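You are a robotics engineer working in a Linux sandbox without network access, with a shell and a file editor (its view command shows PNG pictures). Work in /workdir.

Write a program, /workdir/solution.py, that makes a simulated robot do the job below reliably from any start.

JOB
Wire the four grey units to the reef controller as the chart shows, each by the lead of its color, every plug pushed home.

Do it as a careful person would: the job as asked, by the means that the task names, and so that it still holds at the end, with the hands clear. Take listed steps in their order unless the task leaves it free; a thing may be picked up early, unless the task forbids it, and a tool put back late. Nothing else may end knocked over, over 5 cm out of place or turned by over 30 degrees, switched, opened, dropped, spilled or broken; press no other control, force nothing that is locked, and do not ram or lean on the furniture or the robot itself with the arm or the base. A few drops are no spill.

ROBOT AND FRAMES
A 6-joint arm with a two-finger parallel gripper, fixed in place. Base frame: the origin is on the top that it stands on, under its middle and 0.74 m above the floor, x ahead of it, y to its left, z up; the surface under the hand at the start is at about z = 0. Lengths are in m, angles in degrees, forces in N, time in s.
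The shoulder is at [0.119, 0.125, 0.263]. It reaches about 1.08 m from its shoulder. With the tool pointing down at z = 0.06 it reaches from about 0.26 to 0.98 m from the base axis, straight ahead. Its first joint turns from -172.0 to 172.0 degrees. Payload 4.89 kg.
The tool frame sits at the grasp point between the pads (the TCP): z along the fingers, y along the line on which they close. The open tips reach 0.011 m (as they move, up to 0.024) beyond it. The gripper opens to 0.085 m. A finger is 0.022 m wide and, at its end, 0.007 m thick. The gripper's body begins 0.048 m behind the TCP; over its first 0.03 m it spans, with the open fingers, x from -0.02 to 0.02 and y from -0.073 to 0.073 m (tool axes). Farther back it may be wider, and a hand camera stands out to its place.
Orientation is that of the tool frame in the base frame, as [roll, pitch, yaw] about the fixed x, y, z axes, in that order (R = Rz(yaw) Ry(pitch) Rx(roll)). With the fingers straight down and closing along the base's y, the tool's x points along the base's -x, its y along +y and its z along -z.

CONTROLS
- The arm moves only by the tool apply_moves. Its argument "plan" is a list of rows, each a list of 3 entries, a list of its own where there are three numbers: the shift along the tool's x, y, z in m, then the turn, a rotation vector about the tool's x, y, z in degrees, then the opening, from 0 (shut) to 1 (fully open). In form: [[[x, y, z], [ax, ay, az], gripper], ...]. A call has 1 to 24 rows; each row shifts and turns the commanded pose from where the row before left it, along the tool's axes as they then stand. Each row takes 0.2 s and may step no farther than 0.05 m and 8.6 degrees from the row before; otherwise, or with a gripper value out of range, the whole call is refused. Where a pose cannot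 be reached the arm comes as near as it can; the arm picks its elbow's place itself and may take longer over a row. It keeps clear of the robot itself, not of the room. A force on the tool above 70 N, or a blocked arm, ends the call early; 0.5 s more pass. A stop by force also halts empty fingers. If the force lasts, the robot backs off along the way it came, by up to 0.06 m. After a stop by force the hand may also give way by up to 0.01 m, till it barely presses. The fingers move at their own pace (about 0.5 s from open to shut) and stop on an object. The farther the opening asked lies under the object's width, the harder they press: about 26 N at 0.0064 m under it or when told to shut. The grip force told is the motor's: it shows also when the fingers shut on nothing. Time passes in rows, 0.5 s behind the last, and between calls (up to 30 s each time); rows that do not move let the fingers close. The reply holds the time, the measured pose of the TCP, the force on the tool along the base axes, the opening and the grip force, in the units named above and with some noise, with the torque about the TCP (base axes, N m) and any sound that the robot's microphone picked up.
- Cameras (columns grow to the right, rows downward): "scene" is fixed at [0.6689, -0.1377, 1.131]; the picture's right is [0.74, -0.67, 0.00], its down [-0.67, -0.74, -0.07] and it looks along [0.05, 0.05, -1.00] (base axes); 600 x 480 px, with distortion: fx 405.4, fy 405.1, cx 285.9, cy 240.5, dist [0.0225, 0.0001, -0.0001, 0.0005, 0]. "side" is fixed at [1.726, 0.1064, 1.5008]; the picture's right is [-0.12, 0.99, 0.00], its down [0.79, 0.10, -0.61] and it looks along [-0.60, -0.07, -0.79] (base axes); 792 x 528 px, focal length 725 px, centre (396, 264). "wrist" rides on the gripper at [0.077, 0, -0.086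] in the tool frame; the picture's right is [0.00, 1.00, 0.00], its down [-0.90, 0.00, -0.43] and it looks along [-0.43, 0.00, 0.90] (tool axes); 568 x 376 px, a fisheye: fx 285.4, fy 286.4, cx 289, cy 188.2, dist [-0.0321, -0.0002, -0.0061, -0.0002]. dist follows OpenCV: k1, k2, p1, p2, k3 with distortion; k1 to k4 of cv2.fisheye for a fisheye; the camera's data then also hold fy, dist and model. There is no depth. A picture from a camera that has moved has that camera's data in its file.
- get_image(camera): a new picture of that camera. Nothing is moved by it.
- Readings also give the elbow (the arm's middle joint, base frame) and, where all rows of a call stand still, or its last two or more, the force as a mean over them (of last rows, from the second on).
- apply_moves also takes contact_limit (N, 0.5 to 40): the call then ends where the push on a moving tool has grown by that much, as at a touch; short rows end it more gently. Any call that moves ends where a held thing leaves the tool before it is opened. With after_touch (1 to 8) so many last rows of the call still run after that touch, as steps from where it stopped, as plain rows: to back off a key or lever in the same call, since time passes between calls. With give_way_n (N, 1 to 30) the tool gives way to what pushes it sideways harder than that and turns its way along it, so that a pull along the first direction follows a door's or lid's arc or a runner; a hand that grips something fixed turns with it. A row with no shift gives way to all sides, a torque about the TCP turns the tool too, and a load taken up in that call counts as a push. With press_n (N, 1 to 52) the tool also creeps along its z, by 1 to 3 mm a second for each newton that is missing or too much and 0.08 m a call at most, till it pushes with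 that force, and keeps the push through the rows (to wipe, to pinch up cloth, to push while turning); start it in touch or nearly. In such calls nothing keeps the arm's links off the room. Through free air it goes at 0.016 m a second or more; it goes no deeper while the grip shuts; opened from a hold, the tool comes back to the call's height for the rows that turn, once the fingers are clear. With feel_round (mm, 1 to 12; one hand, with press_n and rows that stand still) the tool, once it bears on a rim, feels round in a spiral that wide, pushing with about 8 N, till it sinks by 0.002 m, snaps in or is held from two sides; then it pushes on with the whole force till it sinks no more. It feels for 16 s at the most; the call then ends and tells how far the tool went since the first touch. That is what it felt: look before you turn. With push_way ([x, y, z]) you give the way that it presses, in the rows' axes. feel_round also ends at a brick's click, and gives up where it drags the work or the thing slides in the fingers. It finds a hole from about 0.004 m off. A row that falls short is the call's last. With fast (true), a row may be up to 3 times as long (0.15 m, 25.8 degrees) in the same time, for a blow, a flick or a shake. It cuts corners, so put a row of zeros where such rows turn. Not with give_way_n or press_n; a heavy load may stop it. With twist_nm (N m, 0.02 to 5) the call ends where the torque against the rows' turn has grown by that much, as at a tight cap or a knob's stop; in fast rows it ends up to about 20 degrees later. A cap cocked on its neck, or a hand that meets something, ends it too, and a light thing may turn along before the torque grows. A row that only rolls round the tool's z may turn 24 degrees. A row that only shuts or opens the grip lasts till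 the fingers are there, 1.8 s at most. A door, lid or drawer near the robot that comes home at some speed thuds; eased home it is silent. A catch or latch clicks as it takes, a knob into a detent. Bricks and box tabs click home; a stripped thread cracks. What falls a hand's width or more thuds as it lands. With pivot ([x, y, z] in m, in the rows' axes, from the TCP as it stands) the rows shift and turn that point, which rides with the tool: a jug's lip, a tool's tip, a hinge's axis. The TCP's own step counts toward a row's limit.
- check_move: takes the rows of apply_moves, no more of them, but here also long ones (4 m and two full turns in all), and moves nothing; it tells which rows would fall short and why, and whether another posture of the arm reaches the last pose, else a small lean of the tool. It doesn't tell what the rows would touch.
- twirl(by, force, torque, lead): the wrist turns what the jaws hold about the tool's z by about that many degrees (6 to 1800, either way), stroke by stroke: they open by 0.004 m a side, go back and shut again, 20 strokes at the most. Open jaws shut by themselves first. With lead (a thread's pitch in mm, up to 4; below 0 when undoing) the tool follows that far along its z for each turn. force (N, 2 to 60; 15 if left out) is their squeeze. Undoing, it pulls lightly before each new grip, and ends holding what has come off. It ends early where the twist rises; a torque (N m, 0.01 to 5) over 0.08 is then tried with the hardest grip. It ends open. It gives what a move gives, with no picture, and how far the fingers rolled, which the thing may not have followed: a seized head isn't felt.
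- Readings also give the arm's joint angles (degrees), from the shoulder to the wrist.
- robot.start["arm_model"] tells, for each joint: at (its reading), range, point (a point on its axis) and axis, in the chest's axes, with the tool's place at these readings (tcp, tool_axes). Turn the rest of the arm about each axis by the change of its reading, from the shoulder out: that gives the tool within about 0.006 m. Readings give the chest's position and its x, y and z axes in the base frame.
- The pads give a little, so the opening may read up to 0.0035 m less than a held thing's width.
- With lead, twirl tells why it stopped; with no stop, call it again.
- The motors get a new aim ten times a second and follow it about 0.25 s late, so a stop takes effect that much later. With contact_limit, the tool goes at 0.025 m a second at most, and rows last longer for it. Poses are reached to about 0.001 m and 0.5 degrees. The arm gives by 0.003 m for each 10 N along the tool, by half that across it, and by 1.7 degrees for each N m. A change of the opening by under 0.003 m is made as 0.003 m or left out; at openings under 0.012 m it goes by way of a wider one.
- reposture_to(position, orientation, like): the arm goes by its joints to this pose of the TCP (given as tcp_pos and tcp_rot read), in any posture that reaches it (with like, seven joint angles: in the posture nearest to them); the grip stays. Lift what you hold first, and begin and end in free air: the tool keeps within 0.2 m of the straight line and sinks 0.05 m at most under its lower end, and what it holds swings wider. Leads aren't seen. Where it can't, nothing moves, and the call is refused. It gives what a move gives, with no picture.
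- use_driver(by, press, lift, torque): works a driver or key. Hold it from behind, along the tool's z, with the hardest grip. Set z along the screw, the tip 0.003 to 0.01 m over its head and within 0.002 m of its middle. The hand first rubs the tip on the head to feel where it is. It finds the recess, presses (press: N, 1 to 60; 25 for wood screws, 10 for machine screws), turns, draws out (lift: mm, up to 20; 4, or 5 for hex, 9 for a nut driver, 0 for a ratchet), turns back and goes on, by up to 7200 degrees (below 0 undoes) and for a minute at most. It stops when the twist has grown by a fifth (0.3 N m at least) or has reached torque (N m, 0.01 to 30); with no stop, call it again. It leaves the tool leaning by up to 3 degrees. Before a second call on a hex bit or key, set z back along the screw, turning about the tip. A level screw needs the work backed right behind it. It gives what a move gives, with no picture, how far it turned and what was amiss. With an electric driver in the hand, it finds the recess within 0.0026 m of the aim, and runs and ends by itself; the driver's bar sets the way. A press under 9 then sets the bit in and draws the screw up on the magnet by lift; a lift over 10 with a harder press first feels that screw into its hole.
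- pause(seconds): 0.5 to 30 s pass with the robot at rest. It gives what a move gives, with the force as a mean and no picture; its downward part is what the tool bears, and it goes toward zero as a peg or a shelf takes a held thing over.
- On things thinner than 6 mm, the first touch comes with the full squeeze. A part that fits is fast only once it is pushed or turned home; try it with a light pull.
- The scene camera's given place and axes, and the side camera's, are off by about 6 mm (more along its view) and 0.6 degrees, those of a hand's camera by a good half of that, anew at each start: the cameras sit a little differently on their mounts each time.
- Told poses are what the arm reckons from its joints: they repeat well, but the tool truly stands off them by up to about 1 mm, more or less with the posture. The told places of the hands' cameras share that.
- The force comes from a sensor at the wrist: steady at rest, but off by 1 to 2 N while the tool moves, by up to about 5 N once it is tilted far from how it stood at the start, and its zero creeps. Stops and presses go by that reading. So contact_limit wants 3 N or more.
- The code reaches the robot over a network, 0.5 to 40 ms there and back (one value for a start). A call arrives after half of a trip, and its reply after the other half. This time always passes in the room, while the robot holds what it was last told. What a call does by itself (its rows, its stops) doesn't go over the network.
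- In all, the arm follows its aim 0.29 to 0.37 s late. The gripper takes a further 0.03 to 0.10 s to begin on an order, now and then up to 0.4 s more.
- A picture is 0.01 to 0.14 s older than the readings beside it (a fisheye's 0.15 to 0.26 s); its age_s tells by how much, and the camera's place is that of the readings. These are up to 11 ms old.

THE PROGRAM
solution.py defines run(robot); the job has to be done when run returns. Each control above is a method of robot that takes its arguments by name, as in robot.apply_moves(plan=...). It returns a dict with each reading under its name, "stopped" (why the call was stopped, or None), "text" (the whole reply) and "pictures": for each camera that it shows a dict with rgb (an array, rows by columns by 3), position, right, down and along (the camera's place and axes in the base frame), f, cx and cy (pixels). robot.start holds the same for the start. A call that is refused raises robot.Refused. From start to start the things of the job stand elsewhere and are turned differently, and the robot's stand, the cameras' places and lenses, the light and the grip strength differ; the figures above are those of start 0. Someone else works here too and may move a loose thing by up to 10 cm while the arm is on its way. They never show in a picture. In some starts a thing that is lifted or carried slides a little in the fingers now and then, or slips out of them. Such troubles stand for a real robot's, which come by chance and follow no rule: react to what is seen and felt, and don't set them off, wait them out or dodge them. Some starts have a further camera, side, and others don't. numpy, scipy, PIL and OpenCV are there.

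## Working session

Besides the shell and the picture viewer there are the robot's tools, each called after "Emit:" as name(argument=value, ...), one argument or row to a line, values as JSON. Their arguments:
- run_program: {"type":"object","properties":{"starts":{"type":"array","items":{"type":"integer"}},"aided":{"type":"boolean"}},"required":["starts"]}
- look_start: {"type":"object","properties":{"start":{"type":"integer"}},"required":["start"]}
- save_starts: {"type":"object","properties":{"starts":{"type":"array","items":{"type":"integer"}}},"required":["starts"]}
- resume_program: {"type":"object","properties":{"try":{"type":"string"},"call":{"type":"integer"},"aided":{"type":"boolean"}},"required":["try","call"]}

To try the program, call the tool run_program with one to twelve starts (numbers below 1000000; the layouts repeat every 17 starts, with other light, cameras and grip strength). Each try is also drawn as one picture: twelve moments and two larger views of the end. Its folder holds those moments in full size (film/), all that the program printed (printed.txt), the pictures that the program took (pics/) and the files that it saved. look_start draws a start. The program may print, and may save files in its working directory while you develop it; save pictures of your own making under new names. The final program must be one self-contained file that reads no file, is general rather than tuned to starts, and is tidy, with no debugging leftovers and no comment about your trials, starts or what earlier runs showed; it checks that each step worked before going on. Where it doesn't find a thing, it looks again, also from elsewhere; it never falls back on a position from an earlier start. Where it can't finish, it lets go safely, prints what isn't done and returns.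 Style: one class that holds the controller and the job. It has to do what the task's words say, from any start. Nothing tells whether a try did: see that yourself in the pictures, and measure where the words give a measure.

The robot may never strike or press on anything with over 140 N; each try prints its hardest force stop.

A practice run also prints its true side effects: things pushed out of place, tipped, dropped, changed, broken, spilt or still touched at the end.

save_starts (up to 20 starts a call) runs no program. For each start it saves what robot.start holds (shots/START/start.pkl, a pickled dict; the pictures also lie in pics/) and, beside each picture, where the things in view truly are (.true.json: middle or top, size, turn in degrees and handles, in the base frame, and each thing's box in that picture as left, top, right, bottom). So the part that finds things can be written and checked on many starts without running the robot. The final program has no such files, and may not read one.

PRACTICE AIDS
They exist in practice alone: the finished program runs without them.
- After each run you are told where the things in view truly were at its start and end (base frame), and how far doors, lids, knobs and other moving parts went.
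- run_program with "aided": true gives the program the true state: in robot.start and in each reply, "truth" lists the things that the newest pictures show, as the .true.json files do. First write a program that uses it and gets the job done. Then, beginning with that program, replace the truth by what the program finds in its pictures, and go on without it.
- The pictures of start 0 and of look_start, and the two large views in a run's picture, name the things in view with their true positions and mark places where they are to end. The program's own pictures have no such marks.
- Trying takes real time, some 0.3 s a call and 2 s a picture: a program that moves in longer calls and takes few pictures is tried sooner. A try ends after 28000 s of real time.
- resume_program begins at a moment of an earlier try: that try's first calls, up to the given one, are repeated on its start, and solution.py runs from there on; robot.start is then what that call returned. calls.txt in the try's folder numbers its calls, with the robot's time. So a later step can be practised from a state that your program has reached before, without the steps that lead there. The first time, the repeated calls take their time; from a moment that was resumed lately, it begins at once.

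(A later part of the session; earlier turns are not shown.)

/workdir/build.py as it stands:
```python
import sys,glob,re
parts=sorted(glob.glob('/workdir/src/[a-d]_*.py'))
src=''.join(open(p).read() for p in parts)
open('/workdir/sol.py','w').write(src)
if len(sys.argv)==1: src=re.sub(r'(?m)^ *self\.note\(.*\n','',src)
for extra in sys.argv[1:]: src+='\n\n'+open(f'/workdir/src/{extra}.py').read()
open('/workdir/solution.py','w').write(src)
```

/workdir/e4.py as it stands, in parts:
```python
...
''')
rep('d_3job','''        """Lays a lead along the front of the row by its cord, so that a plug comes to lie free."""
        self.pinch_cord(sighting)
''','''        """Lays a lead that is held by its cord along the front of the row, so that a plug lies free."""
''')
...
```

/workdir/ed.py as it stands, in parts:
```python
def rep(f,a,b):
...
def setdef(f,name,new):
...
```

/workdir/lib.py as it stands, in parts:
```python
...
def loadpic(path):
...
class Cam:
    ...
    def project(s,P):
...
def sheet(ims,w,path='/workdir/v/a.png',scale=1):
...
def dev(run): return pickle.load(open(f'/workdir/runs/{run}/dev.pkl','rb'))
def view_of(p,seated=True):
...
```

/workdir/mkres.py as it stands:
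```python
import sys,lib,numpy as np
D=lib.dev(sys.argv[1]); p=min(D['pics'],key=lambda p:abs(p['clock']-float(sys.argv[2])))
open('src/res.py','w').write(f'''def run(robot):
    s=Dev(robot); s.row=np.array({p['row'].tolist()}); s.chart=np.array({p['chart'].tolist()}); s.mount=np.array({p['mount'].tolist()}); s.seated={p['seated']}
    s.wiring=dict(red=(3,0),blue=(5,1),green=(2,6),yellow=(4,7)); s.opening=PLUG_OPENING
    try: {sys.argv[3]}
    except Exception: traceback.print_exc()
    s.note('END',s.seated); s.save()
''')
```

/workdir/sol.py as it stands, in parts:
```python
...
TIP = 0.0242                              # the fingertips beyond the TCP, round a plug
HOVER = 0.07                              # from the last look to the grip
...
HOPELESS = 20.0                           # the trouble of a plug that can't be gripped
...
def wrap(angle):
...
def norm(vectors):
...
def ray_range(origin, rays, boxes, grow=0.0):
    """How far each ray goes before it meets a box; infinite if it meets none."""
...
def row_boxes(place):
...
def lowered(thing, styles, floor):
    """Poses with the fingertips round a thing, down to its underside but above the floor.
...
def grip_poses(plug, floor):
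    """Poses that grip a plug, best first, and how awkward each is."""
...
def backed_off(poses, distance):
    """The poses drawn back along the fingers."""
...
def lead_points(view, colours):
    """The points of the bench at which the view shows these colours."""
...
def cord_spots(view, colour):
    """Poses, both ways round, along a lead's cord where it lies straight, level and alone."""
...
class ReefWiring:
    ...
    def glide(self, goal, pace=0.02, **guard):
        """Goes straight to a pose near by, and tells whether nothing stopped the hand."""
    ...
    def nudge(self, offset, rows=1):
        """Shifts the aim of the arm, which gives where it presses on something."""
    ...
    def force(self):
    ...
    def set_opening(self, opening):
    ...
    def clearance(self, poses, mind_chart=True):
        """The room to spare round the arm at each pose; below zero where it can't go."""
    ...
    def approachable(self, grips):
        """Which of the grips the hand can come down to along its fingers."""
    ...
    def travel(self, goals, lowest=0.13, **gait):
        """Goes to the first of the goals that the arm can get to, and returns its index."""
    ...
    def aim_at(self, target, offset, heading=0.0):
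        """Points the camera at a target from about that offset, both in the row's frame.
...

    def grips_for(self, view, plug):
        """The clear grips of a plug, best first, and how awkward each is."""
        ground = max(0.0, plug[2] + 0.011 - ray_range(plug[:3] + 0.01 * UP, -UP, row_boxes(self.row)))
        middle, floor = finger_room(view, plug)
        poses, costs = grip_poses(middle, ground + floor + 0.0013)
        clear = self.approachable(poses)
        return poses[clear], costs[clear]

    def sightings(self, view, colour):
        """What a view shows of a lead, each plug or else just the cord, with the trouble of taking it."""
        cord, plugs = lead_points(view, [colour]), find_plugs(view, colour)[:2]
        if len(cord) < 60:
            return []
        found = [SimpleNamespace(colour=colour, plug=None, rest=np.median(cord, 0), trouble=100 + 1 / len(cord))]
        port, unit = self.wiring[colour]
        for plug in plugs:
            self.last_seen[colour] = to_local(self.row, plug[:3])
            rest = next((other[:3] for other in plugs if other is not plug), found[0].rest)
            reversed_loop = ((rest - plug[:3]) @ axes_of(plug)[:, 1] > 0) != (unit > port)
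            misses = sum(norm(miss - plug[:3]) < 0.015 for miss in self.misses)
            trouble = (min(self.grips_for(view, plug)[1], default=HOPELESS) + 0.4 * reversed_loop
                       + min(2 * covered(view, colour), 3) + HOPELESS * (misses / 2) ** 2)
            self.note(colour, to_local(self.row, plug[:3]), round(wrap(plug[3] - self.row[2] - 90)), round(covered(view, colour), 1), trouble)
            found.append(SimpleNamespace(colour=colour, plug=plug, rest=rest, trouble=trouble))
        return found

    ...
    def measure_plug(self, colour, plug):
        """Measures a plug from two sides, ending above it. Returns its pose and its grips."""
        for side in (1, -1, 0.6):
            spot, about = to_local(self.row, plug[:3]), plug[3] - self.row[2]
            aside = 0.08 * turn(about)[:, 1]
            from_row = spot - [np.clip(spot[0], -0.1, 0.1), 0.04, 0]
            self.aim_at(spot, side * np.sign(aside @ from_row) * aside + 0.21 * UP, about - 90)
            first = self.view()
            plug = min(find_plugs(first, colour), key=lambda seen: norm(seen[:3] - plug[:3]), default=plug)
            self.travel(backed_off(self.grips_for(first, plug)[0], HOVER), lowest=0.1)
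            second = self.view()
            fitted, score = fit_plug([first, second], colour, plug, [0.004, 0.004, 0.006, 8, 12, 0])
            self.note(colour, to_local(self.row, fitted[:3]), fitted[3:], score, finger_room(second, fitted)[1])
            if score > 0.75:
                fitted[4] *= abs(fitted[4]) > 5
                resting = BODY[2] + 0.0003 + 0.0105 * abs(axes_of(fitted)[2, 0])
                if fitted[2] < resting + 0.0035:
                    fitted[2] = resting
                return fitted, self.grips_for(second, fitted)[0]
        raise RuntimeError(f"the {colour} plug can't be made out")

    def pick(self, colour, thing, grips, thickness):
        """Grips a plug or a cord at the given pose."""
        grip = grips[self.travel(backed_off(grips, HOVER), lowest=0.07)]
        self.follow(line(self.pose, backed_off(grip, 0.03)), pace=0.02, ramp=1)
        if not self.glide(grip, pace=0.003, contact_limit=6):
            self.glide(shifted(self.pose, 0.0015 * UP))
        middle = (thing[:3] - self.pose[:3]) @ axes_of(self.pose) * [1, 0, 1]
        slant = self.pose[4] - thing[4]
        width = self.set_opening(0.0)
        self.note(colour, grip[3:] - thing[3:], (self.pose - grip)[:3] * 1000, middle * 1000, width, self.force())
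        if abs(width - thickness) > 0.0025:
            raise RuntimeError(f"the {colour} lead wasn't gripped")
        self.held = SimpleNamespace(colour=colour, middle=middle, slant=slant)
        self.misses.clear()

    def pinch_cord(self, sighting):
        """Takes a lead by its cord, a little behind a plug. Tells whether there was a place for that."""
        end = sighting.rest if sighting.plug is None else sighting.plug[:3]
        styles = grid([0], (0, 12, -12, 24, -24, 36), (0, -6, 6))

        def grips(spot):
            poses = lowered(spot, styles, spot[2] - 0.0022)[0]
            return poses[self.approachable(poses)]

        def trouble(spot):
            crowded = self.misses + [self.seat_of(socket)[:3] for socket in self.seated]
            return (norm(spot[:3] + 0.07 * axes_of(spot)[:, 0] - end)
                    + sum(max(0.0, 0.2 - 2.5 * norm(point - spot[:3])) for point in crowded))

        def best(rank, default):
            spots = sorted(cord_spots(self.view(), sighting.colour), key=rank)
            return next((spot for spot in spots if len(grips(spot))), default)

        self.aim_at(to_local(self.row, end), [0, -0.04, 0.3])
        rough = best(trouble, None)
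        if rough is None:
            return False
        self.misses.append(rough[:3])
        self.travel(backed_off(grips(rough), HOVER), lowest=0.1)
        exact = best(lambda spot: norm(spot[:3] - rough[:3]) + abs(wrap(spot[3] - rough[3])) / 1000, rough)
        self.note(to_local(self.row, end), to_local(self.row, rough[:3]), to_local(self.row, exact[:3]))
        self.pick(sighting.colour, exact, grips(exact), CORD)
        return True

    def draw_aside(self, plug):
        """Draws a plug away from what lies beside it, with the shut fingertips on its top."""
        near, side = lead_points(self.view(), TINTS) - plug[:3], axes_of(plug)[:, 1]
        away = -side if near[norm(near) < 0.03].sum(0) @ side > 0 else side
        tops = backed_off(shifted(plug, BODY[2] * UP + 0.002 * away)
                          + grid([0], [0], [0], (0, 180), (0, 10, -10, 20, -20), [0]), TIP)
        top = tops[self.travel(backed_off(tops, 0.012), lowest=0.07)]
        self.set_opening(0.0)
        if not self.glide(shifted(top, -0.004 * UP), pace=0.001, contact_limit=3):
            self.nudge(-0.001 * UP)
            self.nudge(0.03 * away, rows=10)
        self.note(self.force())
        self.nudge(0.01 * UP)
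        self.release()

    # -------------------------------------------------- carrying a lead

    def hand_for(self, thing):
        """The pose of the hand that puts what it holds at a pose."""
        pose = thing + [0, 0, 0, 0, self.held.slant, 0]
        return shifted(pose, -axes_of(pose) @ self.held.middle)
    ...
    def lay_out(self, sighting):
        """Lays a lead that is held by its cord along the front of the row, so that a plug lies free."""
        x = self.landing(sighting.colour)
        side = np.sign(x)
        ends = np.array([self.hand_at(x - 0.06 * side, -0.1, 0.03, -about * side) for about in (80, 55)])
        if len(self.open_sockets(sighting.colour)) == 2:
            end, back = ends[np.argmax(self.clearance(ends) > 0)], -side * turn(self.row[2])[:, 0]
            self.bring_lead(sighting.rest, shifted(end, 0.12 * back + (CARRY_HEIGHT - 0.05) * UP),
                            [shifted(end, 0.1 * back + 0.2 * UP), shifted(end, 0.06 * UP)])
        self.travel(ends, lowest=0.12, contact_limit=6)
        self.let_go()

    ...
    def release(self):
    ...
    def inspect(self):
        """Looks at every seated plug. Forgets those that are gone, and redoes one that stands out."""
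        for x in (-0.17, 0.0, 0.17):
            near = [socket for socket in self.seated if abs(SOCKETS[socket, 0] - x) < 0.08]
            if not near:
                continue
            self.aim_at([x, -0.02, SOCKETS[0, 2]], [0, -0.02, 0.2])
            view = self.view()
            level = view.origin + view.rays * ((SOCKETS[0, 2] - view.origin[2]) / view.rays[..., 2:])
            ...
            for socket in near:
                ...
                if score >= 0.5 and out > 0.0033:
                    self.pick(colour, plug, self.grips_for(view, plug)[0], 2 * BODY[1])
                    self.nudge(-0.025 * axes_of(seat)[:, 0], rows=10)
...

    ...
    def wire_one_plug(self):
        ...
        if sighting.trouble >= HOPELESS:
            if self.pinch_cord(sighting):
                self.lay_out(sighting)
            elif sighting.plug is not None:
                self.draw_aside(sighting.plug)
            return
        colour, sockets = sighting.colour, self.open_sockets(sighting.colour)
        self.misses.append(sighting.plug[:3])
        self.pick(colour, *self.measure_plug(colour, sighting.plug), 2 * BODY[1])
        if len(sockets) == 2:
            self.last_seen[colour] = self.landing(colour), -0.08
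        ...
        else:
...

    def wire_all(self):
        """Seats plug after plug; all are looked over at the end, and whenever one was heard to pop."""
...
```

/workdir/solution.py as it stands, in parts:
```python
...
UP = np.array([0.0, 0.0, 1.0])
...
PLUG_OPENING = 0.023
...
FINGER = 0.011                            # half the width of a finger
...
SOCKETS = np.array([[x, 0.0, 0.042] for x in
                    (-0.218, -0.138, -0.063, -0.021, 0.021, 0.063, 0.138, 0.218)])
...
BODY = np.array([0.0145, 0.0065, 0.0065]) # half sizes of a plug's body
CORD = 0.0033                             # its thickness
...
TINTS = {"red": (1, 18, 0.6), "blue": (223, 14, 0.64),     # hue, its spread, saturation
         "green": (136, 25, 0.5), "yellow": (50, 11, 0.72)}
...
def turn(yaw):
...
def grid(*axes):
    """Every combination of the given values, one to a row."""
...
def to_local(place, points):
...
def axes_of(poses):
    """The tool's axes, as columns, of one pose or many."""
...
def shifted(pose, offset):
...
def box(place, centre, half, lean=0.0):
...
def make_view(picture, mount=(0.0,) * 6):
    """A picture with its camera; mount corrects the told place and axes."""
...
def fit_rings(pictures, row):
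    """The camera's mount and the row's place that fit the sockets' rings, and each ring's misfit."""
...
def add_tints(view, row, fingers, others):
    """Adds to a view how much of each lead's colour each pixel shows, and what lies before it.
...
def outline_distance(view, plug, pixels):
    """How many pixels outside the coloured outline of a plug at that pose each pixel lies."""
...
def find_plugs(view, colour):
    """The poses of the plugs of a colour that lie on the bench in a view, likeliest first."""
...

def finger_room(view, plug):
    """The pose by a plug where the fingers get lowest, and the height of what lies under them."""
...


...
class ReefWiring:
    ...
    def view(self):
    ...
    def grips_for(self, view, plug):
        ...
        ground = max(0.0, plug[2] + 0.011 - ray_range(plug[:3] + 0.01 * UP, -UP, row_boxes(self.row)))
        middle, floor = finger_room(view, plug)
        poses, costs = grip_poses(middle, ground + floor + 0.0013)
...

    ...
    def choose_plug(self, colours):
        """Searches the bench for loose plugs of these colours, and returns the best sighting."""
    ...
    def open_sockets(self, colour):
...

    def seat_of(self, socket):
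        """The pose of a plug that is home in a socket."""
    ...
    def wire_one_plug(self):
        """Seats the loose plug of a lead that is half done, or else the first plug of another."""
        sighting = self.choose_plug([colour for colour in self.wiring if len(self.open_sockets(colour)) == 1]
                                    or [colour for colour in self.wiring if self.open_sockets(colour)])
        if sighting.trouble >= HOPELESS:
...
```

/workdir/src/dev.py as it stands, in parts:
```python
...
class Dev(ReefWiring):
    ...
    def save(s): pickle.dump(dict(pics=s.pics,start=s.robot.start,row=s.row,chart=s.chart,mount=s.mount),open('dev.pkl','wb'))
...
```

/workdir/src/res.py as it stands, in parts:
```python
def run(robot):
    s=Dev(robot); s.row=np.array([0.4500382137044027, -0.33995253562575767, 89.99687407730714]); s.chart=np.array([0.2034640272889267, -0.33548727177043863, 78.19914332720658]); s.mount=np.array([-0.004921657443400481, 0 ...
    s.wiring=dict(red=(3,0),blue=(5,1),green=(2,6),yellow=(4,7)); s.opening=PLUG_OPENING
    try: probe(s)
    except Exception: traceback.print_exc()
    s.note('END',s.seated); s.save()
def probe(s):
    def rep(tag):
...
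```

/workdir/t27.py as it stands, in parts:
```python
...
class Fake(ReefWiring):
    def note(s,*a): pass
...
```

```bash
cd /workdir && python -c "
from solution import *
import lib,glob
fs=sorted(glob.glob('runs/023_start680005/pics/*wrist.png')); ims=[]
for k in (37,38,40,41,43,44,46,47,49):
    im=lib.loadpic(fs[k])['rgb'][:330,70:500].copy(); cv2.putText(im,str(k),(5,20),0,0.6,(255,0,255),2); ims.append(im)
lib.sheet(ims,3,scale=0.95)"; sed -n '290,362p' runs/023_start680005/calls.txt | awk '{printf "%s@%s%s ",$1,$2,substr($4,1,1)}'
```

```text
290@491.3g 291@491.9c 292@493.3a 293@495.0a 294@498.2a 295@500.5a 296@503.1a 297@503.1c 298@504.9a 299@508.7a 300@510.2a 301@511.8a 302@512.0c 303@514.3a 304@514.3g 305@515.0c 306@517.1a 307@517.1g 308@517.7c 309@519.5a 310@519.5g 311@520.1c 312@521.6a 313@523.0a 314@526.3a 315@527.7a 316@530.7a 317@530.7c 318@532.1a 319@533.5a 320@535.8a 321@537.5a 322@537.7c 323@539.5a 324@539.5g 325@540.4c 326@542.2a 327@542.2g 328@542.8c 329@544.6a 330@544.6g 331@545.2c 332@546.6a 333@548.3a 334@550.7a 335@552.0a 336@553.4a 337@554.9a 338@556.5a 339@556.7c 340@558.8a 341@558.8g 342@559.5c 343@561.6a 344@561.6g 345@562.3c 346@564.1a 347@564.1g 348@564.8c 349@566.2a 350@567.7a 351@571.0a 352@572.4a 353@576.0a 354@576.0c 355@579.6a 356@582.0a 357@583.4a 358@585.1a 359@585.3c 360@587.3a 361@587.3g 362@588.1c 
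```

View /workdir/v/a.png

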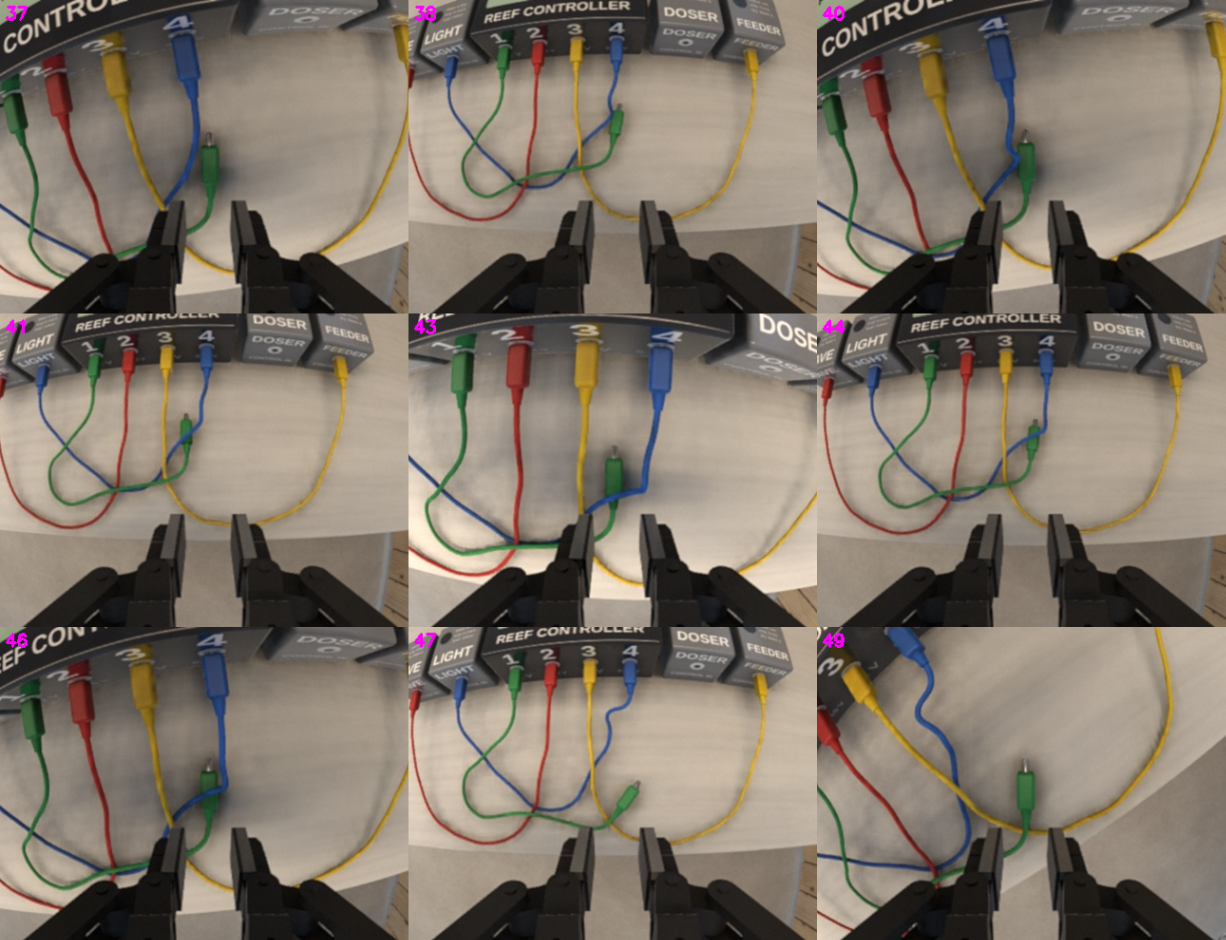

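```bash
cd /workdir && cat > e6.py <<'EOF'
from ed import *
setdef('c_plugs','finger_room','''
def finger_room(view, plug, wired):
    """The pose by a plug where the fingers get lowest, and the height of what lies under them.

    The cords of the wired colours hang above the table, so the fingers would catch them close by the plug.
    """
    span = np.arange(-0.03, 0.0305, 0.001)
    points = grid(span, span, [0.0])
    pixels = project(view, plug[:3] + points @ turn(plug[3]).T - 0.002 * UP)
    beside = outline_distance(view, plug, pixels) > 1.5

    def showing(colours):
        return beside & (sum(ndimage.map_coordinates(view.tints[colour], pixels.T[::-1], order=1)
                             for colour in colours) > 0.5)

    thick = ndimage.binary_opening(showing(TINTS).reshape(len(span), -1),
                                   cv2.getStructuringElement(cv2.MORPH_ELLIPSE, (9, 9))).ravel()
    caught = showing(wired) & (np.abs(points[:, 1]) < PLUG_OPENING / 2 + 0.002)
    heights = np.where(thick | caught, 2 * BODY[2], CORD * showing(TINTS))
    shifts = grid((-0.001, 0.002), (0.0, -0.0025, 0.0025), [0.0])
    floors = [np.sort(heights[(np.abs(points - shift) < [FINGER + 0.001, PLUG_OPENING / 2 + 0.008, 1]).all(1)
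                              & (np.abs(points[:, 1]) > 0.0075)])[-8] for shift in shifts]
    return shifted(plug, axes_of(plug) @ shifts[np.argmin(floors)]), min(floors)
''')
rep('d_3job','middle, floor = finger_room(view, plug)','middle, floor = finger_room(view, plug, self.leads_lacking(0))')
rep('d_3job','finger_room(second, fitted)[1]','finger_room(second, fitted, self.leads_lacking(0))[1]')
rep('d_3job','''    def seat_of(self, socket):''','''    def leads_lacking(self, count):
        """The colours of the leads that have just so many plugs still loose."""
        return [colour for colour in self.wiring if len(self.open_sockets(colour)) == count]

    def seat_of(self, socket):''')
rep('d_3job','''self.choose_plug([colour for colour in self.wiring if len(self.open_sockets(colour)) == 1]
                                    or [colour for colour in self.wiring if self.open_sockets(colour)])''','self.choose_plug(self.leads_lacking(1) or self.leads_lacking(2))')
EOF
python e6.py; python build.py dev full; cat > t28.py <<'EOF'
from solution import *
import lib,glob
from multiprocessing import Pool
W=dict(red=(3,0),blue=(5,1),green=(2,6),yellow=(4,7))
def job(d):
    out=[];n=0
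    for k,p in enumerate(lib.dev(d[5:])['pics']):
        if ('choose' in p['tag'] or 'measure' in p['tag']) and len(p['seated'])>1:
            wired=[c for c in W if all(s in p['seated'] for s in W[c])]; v=lib.view_of(p)
            for c in set(W)-set(wired):
                if len(p['seated'])%2 and c in p['seated'].values():
                    for q in find_plugs(v,c)[:1]:
                        n+=1; a,b=finger_room(v,q,[])[1],finger_room(v,q,wired)[1]
                        if b: out.append((k,c,float(a),float(b),to_local(p['row'],q[:3])[:2].round(2).tolist()))
    return d,n,out
for r in Pool(8).map(job,sorted(glob.glob('runs/021_*'))): print(*r)
fs=sorted(glob.glob('runs/023_start680005/pics/*wrist.png')); P=[lib.loadpic(f) for f in fs]
mount,row,m=fit_rings(P[7:12],lib.dev('021_start102345')['row']); print(mount.tolist(),row.tolist(),len(m))
for k in range(35,50):
    v=add_tints(make_view(P[k],mount),row,[],[box(row,SOCKETS[s]-[0,0.02,0],[0.0065,0.02,0.0065]) for s in range(8)])
    print(k,[float(finger_room(v,q,['red','blue','yellow'])[1]) for q in find_plugs(v,'green')[:1]],end='; ')
EOF
OMP_NUM_THREADS=1 python t28.py
```

```text
runs/021_start1003 9 []
runs/021_start102345 9 [(43, 'green', 0.0033, 0.0033, [0.07, -0.09])]
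runs/021_start20418 9 []
runs/021_start3334 9 []
runs/021_start45019 9 []
runs/021_start555555 9 []
runs/021_start56784 9 []
runs/021_start6128 9 []
runs/021_start70021 9 []
runs/021_start777001 9 []
runs/021_start810 9 []
runs/021_start91236 9 []
[2.693846361589586e-05, 0.0026600975093535057, -0.005202971327684207, 0.0032742185780125737, 0.0037475175713243655, 0.004213302793626264] [0.6431323560473113, 0.007034340602132404, 45.045284751886406] 35
35 [0.0]; 36 [0.0]; 37 [0.013]; 38 [0.013]; 39 [0.013]; 40 [0.013]; 41 [0.013]; 42 [0.013]; 43 [0.013]; 44 [0.013]; 45 [0.013]; 46 [0.013]; 47 [0.0]; 48 [0.0]; 49 [0.0]; 
```

```bash
cd /workdir && python - <<'EOF'
from ed import *
rep('d_3job','''        """Grips a plug or a cord at the given pose."""
''','''        """Grips a plug or a cord at the given pose."""
        if not len(grips):
            raise RuntimeError(f"the fingers have no room round the {colour} lead")
''')
import lib
ch=lib.dev('021_start102345')['pics'][30]['chart'].tolist()
open('src/res.py','w').write(f'''def run(robot):
    s=Dev(robot); s.row=np.array([0.64313,0.00703,45.045]); s.chart=np.array({ch}); s.mount=np.array([0.00003,0.00266,-0.0052,0.00327,0.00375,0.00421])
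    s.wiring=dict(red=(3,0),blue=(5,1),green=(2,6),yellow=(4,7)); s.opening=PLUG_OPENING; s.seated={{k:c for c in s.wiring for k in s.wiring[c] if k!=6}}; s.last_seen['green']=(0.138,-0.08)
    try: s.wire_all()
    except Exception: traceback.print_exc()
    s.note('END',s.seated); s.save()
''')
EOF
python build.py dev res
```

```text
(no output)
```

Emit:
resume_program(
  try="023_start680005",
  call=284,
)

```text
start 680005: the program ran to its end; ended at 716 s after 160 calls; force stops 0; side effects: none; picture: runs/024_start680005/film.png
truly, at the start (base frame, m): red control lead middle [0.423, -0.249, 0.003]; red plug middle [0.278, -0.254, 0.007], turned 63.0 degrees; red plug middle [0.342, -0.129, 0.007], turned 63.0 degrees; blue control lead middle [0.836, 0.348, 0.003]; blue plug middle [0.722, 0.347, 0.007], turned 77.0 degrees; blue plug middle [0.735, 0.4, 0.007], turned 77.0 degrees; green control lead middle [0.316, -0.116, 0.003]; green plug middle [0.268, -0.066, 0.007], turned 75.0 degrees; green plug middle [0.282, -0.014, 0.007], turned 75.0 degrees; yellow control lead middle [0.93, 0.269, 0.003]; yellow plug middle [0.789, 0.29, 0.007], turned 52.0 degrees; yellow plug middle [0.875, 0.401, 0.007], turned 52.0 degrees; wiring chart middle [0.375, 0.256, 0.133], turned 40.0 degrees
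truly, at the end (base frame, m): red control lead middle [0.655, -0.169, 0.017]; red plug middle [0.498, -0.156, 0.042], turned 45.0 degrees; red plug middle [0.638, -0.017, 0.042], turned 45.0 degrees; blue control lead middle [0.694, -0.096, 0.019]; blue plug middle [0.555, -0.099, 0.042], turned 45.0 degrees; blue plug middle [0.697, 0.042, 0.042], turned 45.0 degrees; green control lead middle [0.735, -0.045, 0.03]; green plug middle [0.61, -0.048, 0.042], turned 46.0 degrees; green plug middle [0.751, 0.094, 0.042], turned 45.0 degrees; yellow control lead middle [0.817, -0.007, 0.017]; yellow plug middle [0.669, 0.011, 0.042], turned 45.0 degrees; yellow plug middle [0.808, 0.151, 0.042], turned 45.0 degrees
Trying again: the fingers have no room round the green lead
Trying again: the fingers have no room round the green lead
Trying again: the fingers have no room round the green lead
Trying again: the fingers have no room round the green lead
Trying again: the arm finds no clear way
```

```bash
cd /workdir && grep -v -E "picture:|push_home" runs/024*/log.txt | cut -c1-130; python build.py; python -c "import solution"
```

```text
 487.7 sightings: green [ 0.0625 -0.0878  0.0069] -10 0.1 0.7396
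 492.9 measure_plug: green [ 0.0638 -0.0886  0.0101] [125.7559  -4.2284   0.    ] 0.9507 0.013
 492.9 wire_all: SETBACK the fingers have no room round the green lead
 498.4 sightings: green [ 0.0633 -0.0875  0.0068] -9 0.2 6.5111
 503.6 measure_plug: green [ 0.0639 -0.0885  0.0107] [125.8185  -4.2988   0.    ] 0.9465 0.013
 503.6 wire_all: SETBACK the fingers have no room round the green lead
 509.1 sightings: green [ 0.0634 -0.0876  0.0068] -9 0.1 21.2224
 515.2 pinch_cord: [ 0.0634 -0.0876  0.0068] [-0.082  -0.171   0.0027] [-0.0928 -0.1732  0.0027]
 523.6 pick: green [0. 0. 0.] [0.2123 0.1116 0.3853] [-0.1346 -0.     22.2847] 0.0024 [0.1 0.  3.2]
 547.0 sightings: green [ 0.0668 -0.0793  0.0063] 66 0.8 2.2641
 553.2 measure_plug: green [ 0.0637 -0.0785  0.0086] [200.597   -3.6225   0.    ] 0.7789 0.013
 553.2 wire_all: SETBACK the fingers have no room round the green lead
 559.8 sightings: green [ 0.0675 -0.0797  0.0061] 66 0.5 6.5398
 565.9 measure_plug: green [ 0.0639 -0.0784  0.008 ] [201.1759  -1.9066   0.    ] 0.7894 0.013
 565.9 wire_all: SETBACK the fingers have no room round the green lead
 572.5 sightings: green [ 0.0676 -0.0796  0.0062] 66 1.2 23.1067
 578.6 pinch_cord: [ 0.0676 -0.0796  0.0062] [ 0.0609 -0.1614  0.003 ] [ 0.0638 -0.1606  0.0028]
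 586.6 pick: green [0. 0. 0.] [-0.3582  0.1292  0.1087] [ 0.0453  0.     22.0069] 0.0024 [0.  0.1 1.6]
 617.9 sightings: green [ 0.0646 -0.0323  0.0064] 81 5.7 7.2174
 622.1 wire_all: SETBACK the arm finds no clear way
 632.7 sightings: green [ 0.0601 -0.0337  0.0065] 81 0.0 25.4
 639.5 pinch_cord: [ 0.0601 -0.0337  0.0065] [ 0.0512 -0.1327  0.003 ] [ 0.0518 -0.1318  0.0028]
 647.4 pick: green [0. 0. 0.] [ 0.3945 -0.2225  0.5206] [ 0.2173 -0.     22.5206] 0.0029 [ 0.5 -0.2  1.1]
 665.4 sightings: green [ 0.1106 -0.0614  0.0067] 41 0.0 0.5454
 671.0 measure_plug: green [ 0.1108 -0.0625  0.0094] [175.6408   2.2064   0.    ] 0.9126 0.0033
 679.2 pick: green [0. 8. 0.] [ 0.2412 -0.2253  0.7046] [ 1.4144  0.     24.0058] 0.0137 [ 0.5 -0.2  1.6]
 686.9 plug_in: inhand None
 702.6 apply: None ['heard: snap'] [  0.7551   0.0911   0.0661 134.8      6.5      0.    ] [13.7, -12.7, 0.7]
 710.5 inspect: 0 red 0.7555 0.9377
 710.5 inspect: 1 blue 1.1262 0.9476
 713.3 inspect: 3 red 1.645 0.9408
 713.3 inspect: 5 blue 1.4363 0.9413
 713.3 inspect: 2 green 1.737 0.9439
 713.3 inspect: 4 yellow 1.6058 0.9314
 716.2 inspect: 7 yellow 1.1865 0.935
 716.2 inspect: 6 green 1.1693 0.9499
 716.2 run: END {3: 'red', 0: 'red', 5: 'blue', 1: 'blue', 2: 'green', 4: 'yellow', 7: 'yellow', 6: 'green'}
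```

```bash
cd /workdir && cat > e7.py <<'EOF'
from ed import *
rep('d_3job','''        if not len(grips):
            raise RuntimeError(f"the fingers have no room round the {colour} lead")
''','')
setdef('d_3job','grips_for','''
    def grips_for(self, view, plug):
        """The grips of a plug that the arm can take, best first, and whether a lead is in the fingers' way."""
        ground = max(0.0, plug[2] + 0.011 - ray_range(plug[:3] + 0.01 * UP, -UP, row_boxes(self.row)))
        middle, floor = finger_room(view, plug, self.leads_lacking(0))
        poses, costs = grip_poses(middle, ground + min(floor, CORD) + 0.0013)
        clear = self.approachable(poses)
        return SimpleNamespace(poses=poses[clear], cost=min(costs[clear], default=HOPELESS), crowded=floor > CORD)
''')
rep('d_3job','''            trouble = (min(self.grips_for(view, plug)[1], default=HOPELESS) + 0.4 * reversed_loop
''','''            grips = self.grips_for(view, plug)
            trouble = (grips.cost + 8 * grips.crowded + 0.4 * reversed_loop
''')
rep('d_3job','self.grips_for(first, plug)[0]','self.grips_for(first, plug).poses')
rep('d_3job','self.grips_for(second, fitted)[0]','self.grips_for(second, fitted)')
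rep('d_3job','self.grips_for(view, plug)[0]','self.grips_for(view, plug).poses')
setdef('d_3job','draw_aside','''
    def draw_aside(self, plug):
        """Draws a plug to the middle of the room beside it, with the shut fingertips on its top."""
        along, across, _ = ((lead_points(self.view(), TINTS) - plug[:3]) @ turn(plug[3])).T
        left, right = ((side * across)[(np.abs(along) < 0.02) & (side * across > 0.009)].min(initial=0.06)
                       for side in (1, -1))
        draw = ((left - right) / 2 + np.copysign(0.005, left - right)) * turn(plug[3])[:, 1]
        styles = grid((0, 180), (0, 10, -10, 20, -20), [0])
        tops = backed_off([np.r_[plug[:3] + BODY[2] * UP, plug[3:] + style] for style in styles], TIP)
        tops = tops[(self.clearance(tops) > 0) & (self.clearance(tops + np.r_[draw, 0, 0, 0]) > 0)]
        top = tops[self.travel(backed_off(tops, 0.03), lowest=0.07)]
        self.set_opening(0.0)
        self.glide(backed_off(top, 0.01))
        if not self.glide(shifted(top, -0.005 * UP), pace=0.001, contact_limit=3):
            self.nudge(-0.001 * UP)
            self.nudge(draw, rows=10)
        self.note(left, right, self.force())
        self.nudge(0.02 * UP, rows=2)
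        self.release()
''')
setdef('d_3job','pinch_cord','''
    def pinch_cord(self, sighting):
        """Takes a lead whose plug can't be gripped by its cord, a little behind that plug."""
        end = sighting.rest if sighting.plug is None else sighting.plug[:3]
        styles = grid([0], (0, 12, -12, 24, -24, 36), (0, -6, 6))

        def grips(spot):
            poses = lowered(spot, styles, spot[2] - 0.0022)[0]
            return poses[self.approachable(poses)]

        def trouble(spot):
            shunned = self.misses + [self.seat_of(socket)[:3] for socket in self.seated]
            return (norm(spot[:3] + 0.07 * axes_of(spot)[:, 0] - end)
                    + sum(max(0.0, 0.2 - 2.5 * norm(point - spot[:3])) for point in shunned))

        def best(rank):
            for spot in sorted(cord_spots(self.view(), sighting.colour), key=rank):
                if len(grips(spot)):
                    return spot
            raise RuntimeError(f"the {sighting.colour} lead can't be gripped where it lies")

        self.aim_at(to_local(self.row, end), [0, -0.04, 0.3])
        rough = best(trouble)
        self.misses.append(rough[:3])
        self.travel(backed_off(grips(rough), HOVER), lowest=0.1)
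        exact = best(lambda spot: norm(spot[:3] - rough[:3]) + abs(wrap(spot[3] - rough[3])) / 1000)
        self.note(to_local(self.row, end), to_local(self.row, rough[:3]), to_local(self.row, exact[:3]))
        self.pick(sighting.colour, exact, grips(exact), CORD)
''')
rep('d_3job','''            raise RuntimeError(f"the {sighting.colour} lead can't be gripped where it lies")
''','''            self.misses.clear()   # the plugs get another chance
            raise RuntimeError(f"the {sighting.colour} lead can't be gripped where it lies")
''')
rep('d_3job','''        """Lays a lead that is held by its cord along the front of the row, so that a plug lies free."""
''','''        """Lays a lead along the front of the row by its cord, so that a plug comes to lie free."""
        self.pinch_cord(sighting)
''')
rep('d_3job','''            if self.pinch_cord(sighting):
                self.lay_out(sighting)
            elif sighting.plug is not None:
                self.draw_aside(sighting.plug)
''','''            self.lay_out(sighting)
''')
rep('d_3job','''        self.pick(colour, *self.measure_plug(colour, sighting.plug), 2 * BODY[1])
''','''        plug, grips = self.measure_plug(colour, sighting.plug)
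        if grips.crowded:
            self.draw_aside(plug)
            return
        self.pick(colour, plug, grips.poses, 2 * BODY[1])
''')
EOF
python e7.py; python build.py dev res; grep -n "grips_for" sol.py
```

```text
997:    def grips_for(self, view, plug):
1017:            grips = self.grips_for(view, plug)
1051:            self.travel(backed_off(self.grips_for(first, plug).poses, HOVER), lowest=0.1)
1060:                return fitted, self.grips_for(second, fitted)
1280:                    self.pick(colour, plug, self.grips_for(view, plug).poses, 2 * BODY[1])
```

Emit:
resume_program(
  try="023_start680005",
  call=284,
)

```text
start 680005: the program ran to its end; ended at 565 s after 59 calls; force stops 0; side effects: none; picture: runs/025_start680005/film.png
truly, at the start (base frame, m): red control lead middle [0.423, -0.249, 0.003]; red plug middle [0.278, -0.254, 0.007], turned 63.0 degrees; red plug middle [0.342, -0.129, 0.007], turned 63.0 degrees; blue control lead middle [0.836, 0.348, 0.003]; blue plug middle [0.722, 0.347, 0.007], turned 77.0 degrees; blue plug middle [0.735, 0.4, 0.007], turned 77.0 degrees; green control lead middle [0.316, -0.116, 0.003]; green plug middle [0.268, -0.066, 0.007], turned 75.0 degrees; green plug middle [0.282, -0.014, 0.007], turned 75.0 degrees; yellow control lead middle [0.93, 0.269, 0.003]; yellow plug middle [0.789, 0.29, 0.007], turned 52.0 degrees; yellow plug middle [0.875, 0.401, 0.007], turned 52.0 degrees; wiring chart middle [0.375, 0.256, 0.133], turned 40.0 degrees
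truly, at the end (base frame, m): red control lead middle [0.655, -0.169, 0.017]; red plug middle [0.498, -0.156, 0.042], turned 45.0 degrees; red plug middle [0.638, -0.017, 0.042], turned 45.0 degrees; blue control lead middle [0.693, -0.096, 0.019]; blue plug middle [0.555, -0.099, 0.042], turned 45.0 degrees; blue plug middle [0.697, 0.042, 0.042], turned 44.0 degrees; green control lead middle [0.733, -0.05, 0.027]; green plug middle [0.61, -0.048, 0.041], turned 46.0 degrees; green plug middle [0.751, 0.094, 0.043], turned 45.0 degrees; yellow control lead middle [0.817, -0.006, 0.017]; yellow plug middle [0.669, 0.011, 0.042], turned 45.0 degrees; yellow plug middle [0.808, 0.151, 0.042], turned 45.0 degrees
```

```bash
cd /workdir && grep -v -E "picture:|push_home|inspect" runs/025*/log.txt | cut -c1-130; python mkres.py 018_start17 386.6 "s.wiring=dict(blue=(5,1)); [s.wire_one_plug() for _ in range(3)]"; python build.py dev res
```

```text
 487.7 sightings: green [ 0.0628 -0.088   0.0069] -10 0.1 0.7637
 492.9 measure_plug: green [ 0.0636 -0.0886  0.0096] [125.8679  -5.967    0.    ] 0.9347 0.013
 501.4 apply: stopped in row 13: the force on the tool changed by as much as was asked; the commanded pose now lies on the row's l
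 505.8 draw_aside: 0.009 0.06 [-1.4 -0.8  4. ]
 512.8 sightings: green [ 0.0858 -0.0927  0.0069] -19 0.2 0.902
 518.0 measure_plug: green [ 0.0866 -0.0935  0.0102] [116.1734  -2.4348   0.    ] 0.9508 0.0
 526.2 pick: green [0. 8. 0.] [ 0.3128 -0.5849  0.7046] [ 2.138  0.    21.195] 0.0132 [0.3 0.2 1.3]
 535.7 plug_in: inhand None
 551.4 apply: None ['heard: snap'] [  0.7551   0.0907   0.0632 134.9878   7.      -0.0993] [12.6, -11.5, 0.8]
 564.8 run: END {3: 'red', 0: 'red', 5: 'blue', 1: 'blue', 2: 'green', 4: 'yellow', 7: 'yellow', 6: 'green'}
```

Emit:
resume_program(
  try="018_start17",
  call=221,
  aided=true,
)

```text
start 17: the program ran to its end; ended at 527 s after 90 calls; force stops 0; side effects: none; picture: runs/026_start17/film.png
truly, at the start (base frame, m): red control lead middle [0.419, -0.316, 0.003]; red plug middle [0.283, -0.267, 0.007], turned 41.0 degrees; red plug middle [0.388, -0.174, 0.007], turned 41.0 degrees; blue control lead middle [0.875, 0.282, 0.003]; blue plug middle [0.783, 0.347, 0.007], turned 41.0 degrees; blue plug middle [0.823, 0.383, 0.007], turned 41.0 degrees; green control lead middle [0.348, -0.186, 0.003]; green plug middle [0.28, -0.098, 0.007], turned 24.0 degrees; green plug middle [0.33, -0.076, 0.007], turned 24.0 degrees; yellow control lead middle [0.984, 0.238, 0.003]; yellow plug middle [0.842, 0.247, 0.007], turned 57.0 degrees; yellow plug middle [0.918, 0.365, 0.007], turned 57.0 degrees; wiring chart middle [0.407, 0.236, 0.133], turned 38.0 degrees
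truly, at the end (base frame, m): red control lead middle [0.419, -0.316, 0.003]; red plug middle [0.283, -0.267, 0.007], turned 41.0 degrees; red plug middle [0.388, -0.174, 0.007], turned 41.0 degrees; blue control lead middle [0.694, -0.094, 0.02]; blue plug middle [0.555, -0.099, 0.042], turned 45.0 degrees; blue plug middle [0.696, 0.043, 0.042], turned -131.0 degrees; green control lead middle [0.348, -0.186, 0.003]; green plug middle [0.28, -0.098, 0.007], turned 24.0 degrees; green plug middle [0.33, -0.076, 0.007], turned 24.0 degrees; yellow control lead middle [0.814, -0.007, 0.017]; yellow plug middle [0.669, 0.011, 0.042], turned 45.0 degrees; yellow plug middle [0.808, 0.151, 0.043], turned 45.0 degrees; wiring chart middle [0.433, 0.266, 0.133], turned 38.0 degrees
```

```bash
cd /workdir && grep -v -E "picture:|push_home|inspect" runs/026*/log.txt | cut -c1-130; python build.py
```

```text
 388.6 sightings: blue [0.3663 0.1171 0.0067] 27 0.0 8.7123
 388.6 sightings: blue [0.3499 0.1033 0.0067] 48 0.0 9.1243
 396.2 measure_plug: blue [0.3659 0.1159 0.01  ] [161.7536 -13.3226   0.    ] 0.8096 0.013
 405.3 apply: stopped in row 14: the force on the tool changed by as much as was asked; the commanded pose now lies on the row's l
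 409.8 draw_aside: 0.0119 0.06 [-0.6 -0.5  0.6]
 418.9 sightings: blue [0.3501 0.1036 0.0066] 47 0.0 9.1437
 418.9 sightings: blue [0.3697 0.1182 0.0067] 29 0.0 5.1428
 426.2 measure_plug: blue [0.3691 0.1176 0.0112] [162.7442 -13.0195   0.    ] 0.9329 0.013
 432.7 apply: stopped in row 11: the force on the tool changed by as much as was asked; the commanded pose now lies on the row's l
 435.6 pick: blue [0. 8. 0.] [-0.403   0.9451 10.7304] [-2.2772  0.     28.2311] 0.0129 [-0.6 -0.5  0.8]
 435.6 wire_one_plug: landing -0.138 -1.0
 460.8 plug_in: inhand ('blue', array([ 3.5, -0.6,  0.4]), 'tilt', np.float64(-1.0), 'w', 0.0129)
 477.1 apply: None ['heard: snap'] [  0.6985   0.0409   0.0706 135.0122   7.       0.0993] [8.1, -8.7, -0.9]
 484.9 sightings: blue [-0.0894 -0.0657  0.0068] 40 0.2 1.0172
 490.8 measure_plug: blue [-0.089  -0.0662  0.0065] [175.2539   0.7043   0.    ] 0.9518 0.0
 499.2 pick: blue [0. 8. 0.] [-0.7982 -0.1444  0.6046] [ 0.5841  0.     20.8841] 0.0132 [-0.9  0.1  1.3]
 508.2 plug_in: inhand ('blue', array([ 0.1, -0.2, -0.1]), 'tilt', np.float64(0.0), 'w', 0.0129)
 521.9 apply: None ['heard: snap'] [  0.5587  -0.1032   0.0628 134.8735   7.6     -0.1982] [5.5, -5.5, 0.9]
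 526.6 run: END {4: 'yellow', 7: 'yellow', 5: 'blue', 1: 'blue'}
```

```bash
cd /workdir && ls && md5sum solution.py final_v1.py && wc -l solution.py final_v1.py && grep -n "def draw_aside" -A60 src/d_3job.py
```

```text
base.py
build.py
cal10.pkl
e1.py
e2.py
e3.py
e4.py
e5.py
e6.py
e7.py
ed.py
final_v1.py
forces.py
kin.py
lib.py
meas14.pkl
mkres.py
pics
row1.pkl
row1b.pkl
rows.pkl
rows2.pkl
runs
sb.sh
shots
show.py
sol.py
solution.py
src
start0
t1.py
t10.py
t11.py
t12.py
t13.py
t14.py
t15.py
t16.py
t17.py
t18.py
t19.py
t2.py
t20.py
t21.py
t22.py
t23.py
t24.py
t25.py
t26.py
t27.py
t28.py
t3.py
t4.py
t5.py
t6.py
t7.py
t8.py
t9.py
v
22215eab9cfde6c753ccb7060c25f60a  solution.py
eb9b4ebad16bf50b7012de46a711356a  final_v1.py
  1345 solution.py
  1326 final_v1.py
  2671 total
114:    def draw_aside(self, plug):
115-        """Draws a plug to the middle of the room beside it, with the shut fingertips on its top."""
116-        along, across, _ = ((lead_points(self.view(), TINTS) - plug[:3]) @ turn(plug[3])).T
117-        left, right = ((side * across)[(np.abs(along) < 0.02) & (side * across > 0.009)].min(initial=0.06)
118-                       for side in (1, -1))
119-        draw = ((left - right) / 2 + np.copysign(0.005, left - right)) * turn(plug[3])[:, 1]
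120-        styles = grid((0, 180), (0, 10, -10, 20, -20), [0])
121-        tops = backed_off([np.r_[plug[:3] + BODY[2] * UP, plug[3:] + style] for style in styles], TIP)
122-        tops = tops[(self.clearance(tops) > 0) & (self.clearance(tops + np.r_[draw, 0, 0, 0]) > 0)]
123-        top = tops[self.travel(backed_off(tops, 0.03), lowest=0.07)]
124-        self.set_opening(0.0)
125-        self.glide(backed_off(top, 0.01))
126-        if not self.glide(shifted(top, -0.005 * UP), pace=0.001, contact_limit=3):
127-            self.nudge(-0.001 * UP)
128-            self.nudge(draw, rows=10)
129-        self.note(left, right, self.force())
130-        self.nudge(0.02 * UP, rows=2)
131-        self.release()
132-
133-    # -------------------------------------------------- carrying a lead
134-
135-    def hand_for(self, thing):
136-        """The pose of the hand that puts what it holds at a pose."""
137-        pose = thing + [0, 0, 0, 0, self.held.slant, 0]
138-        return shifted(pose, -axes_of(pose) @ self.held.middle)
139-
140-    def hand_at(self, x, y, z, heading=0.0):
141-        """The same for a point of the row's frame, with a heading from the inward direction."""
142-        return self.hand_for(np.r_[to_base(self.row, [x, y, z]), self.row[2] + 90 + heading, 0, 0])
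143-
144-    def landing(self, colour):
145-        """The x in front of the row where a lead's loose plug lies clear of the others."""
146-        near = SOCKETS[self.open_sockets(colour)[-1], 0]
147-        xs = near + np.arange(-0.06, 0.061, 0.005)
148-        room = np.abs(xs[:, None] - SOCKETS[list(self.seated), 0]).min(1, initial=0.07)
149-        return xs[(room - 0.1 * np.abs(xs - near)).argmax()]
150-
151-    def carry(self, corners, pace):
152-        """Takes the hanging lead smoothly through the poses, and tells whether there was a way."""
153-        corners = [self.pose, *corners]
154-        path = np.vstack([sweep(self.arm, *pair) for pair in zip(corners, corners[1:])])
155-        leaning = np.array([within_reach(self.arm, pose) for pose in path])
156-        path = np.vstack([path[:1], ndimage.uniform_filter1d(leaning, 5, 0, mode="nearest"), leaning[-1:]])
157-        room = self.clearance(path)
158-        if room.min() < min(room[0], 0.003) - 0.003 or not self.feasible(path):
159-            return False
160-        self.follow(path, pace, ramp=6)
161-        return True
162-
163-    def bring_lead(self, rest, above, descent):
164-        """Lifts a whole lead clear over the rest of it, takes it to a pose and lowers it from there."""
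165-        self.follow(line(self.pose, backed_off(self.pose, HOVER)), pace=0.02)
166-        over = np.r_[(self.pose[:2] + rest[:2]) / 2, above[2], self.pose[3], self.held.slant, 0]
167-        if not any(self.carry([shifted(over, share * (above - over)[:3])], 0.035) for share in (0, 0.2, 0.4, 0.7)):
168-            raise RuntimeError("the lead can't be lifted")
169-        if not (self.carry([above], 0.03) and self.carry(descent, 0.025)):
170-            raise RuntimeError("the lead can't be brought to the front")
171-
172-    def lay_out(self, sighting):
173-        """Lays a lead along the front of the row by its cord, so that a plug comes to lie free."""
174-        self.pinch_cord(sighting)
```

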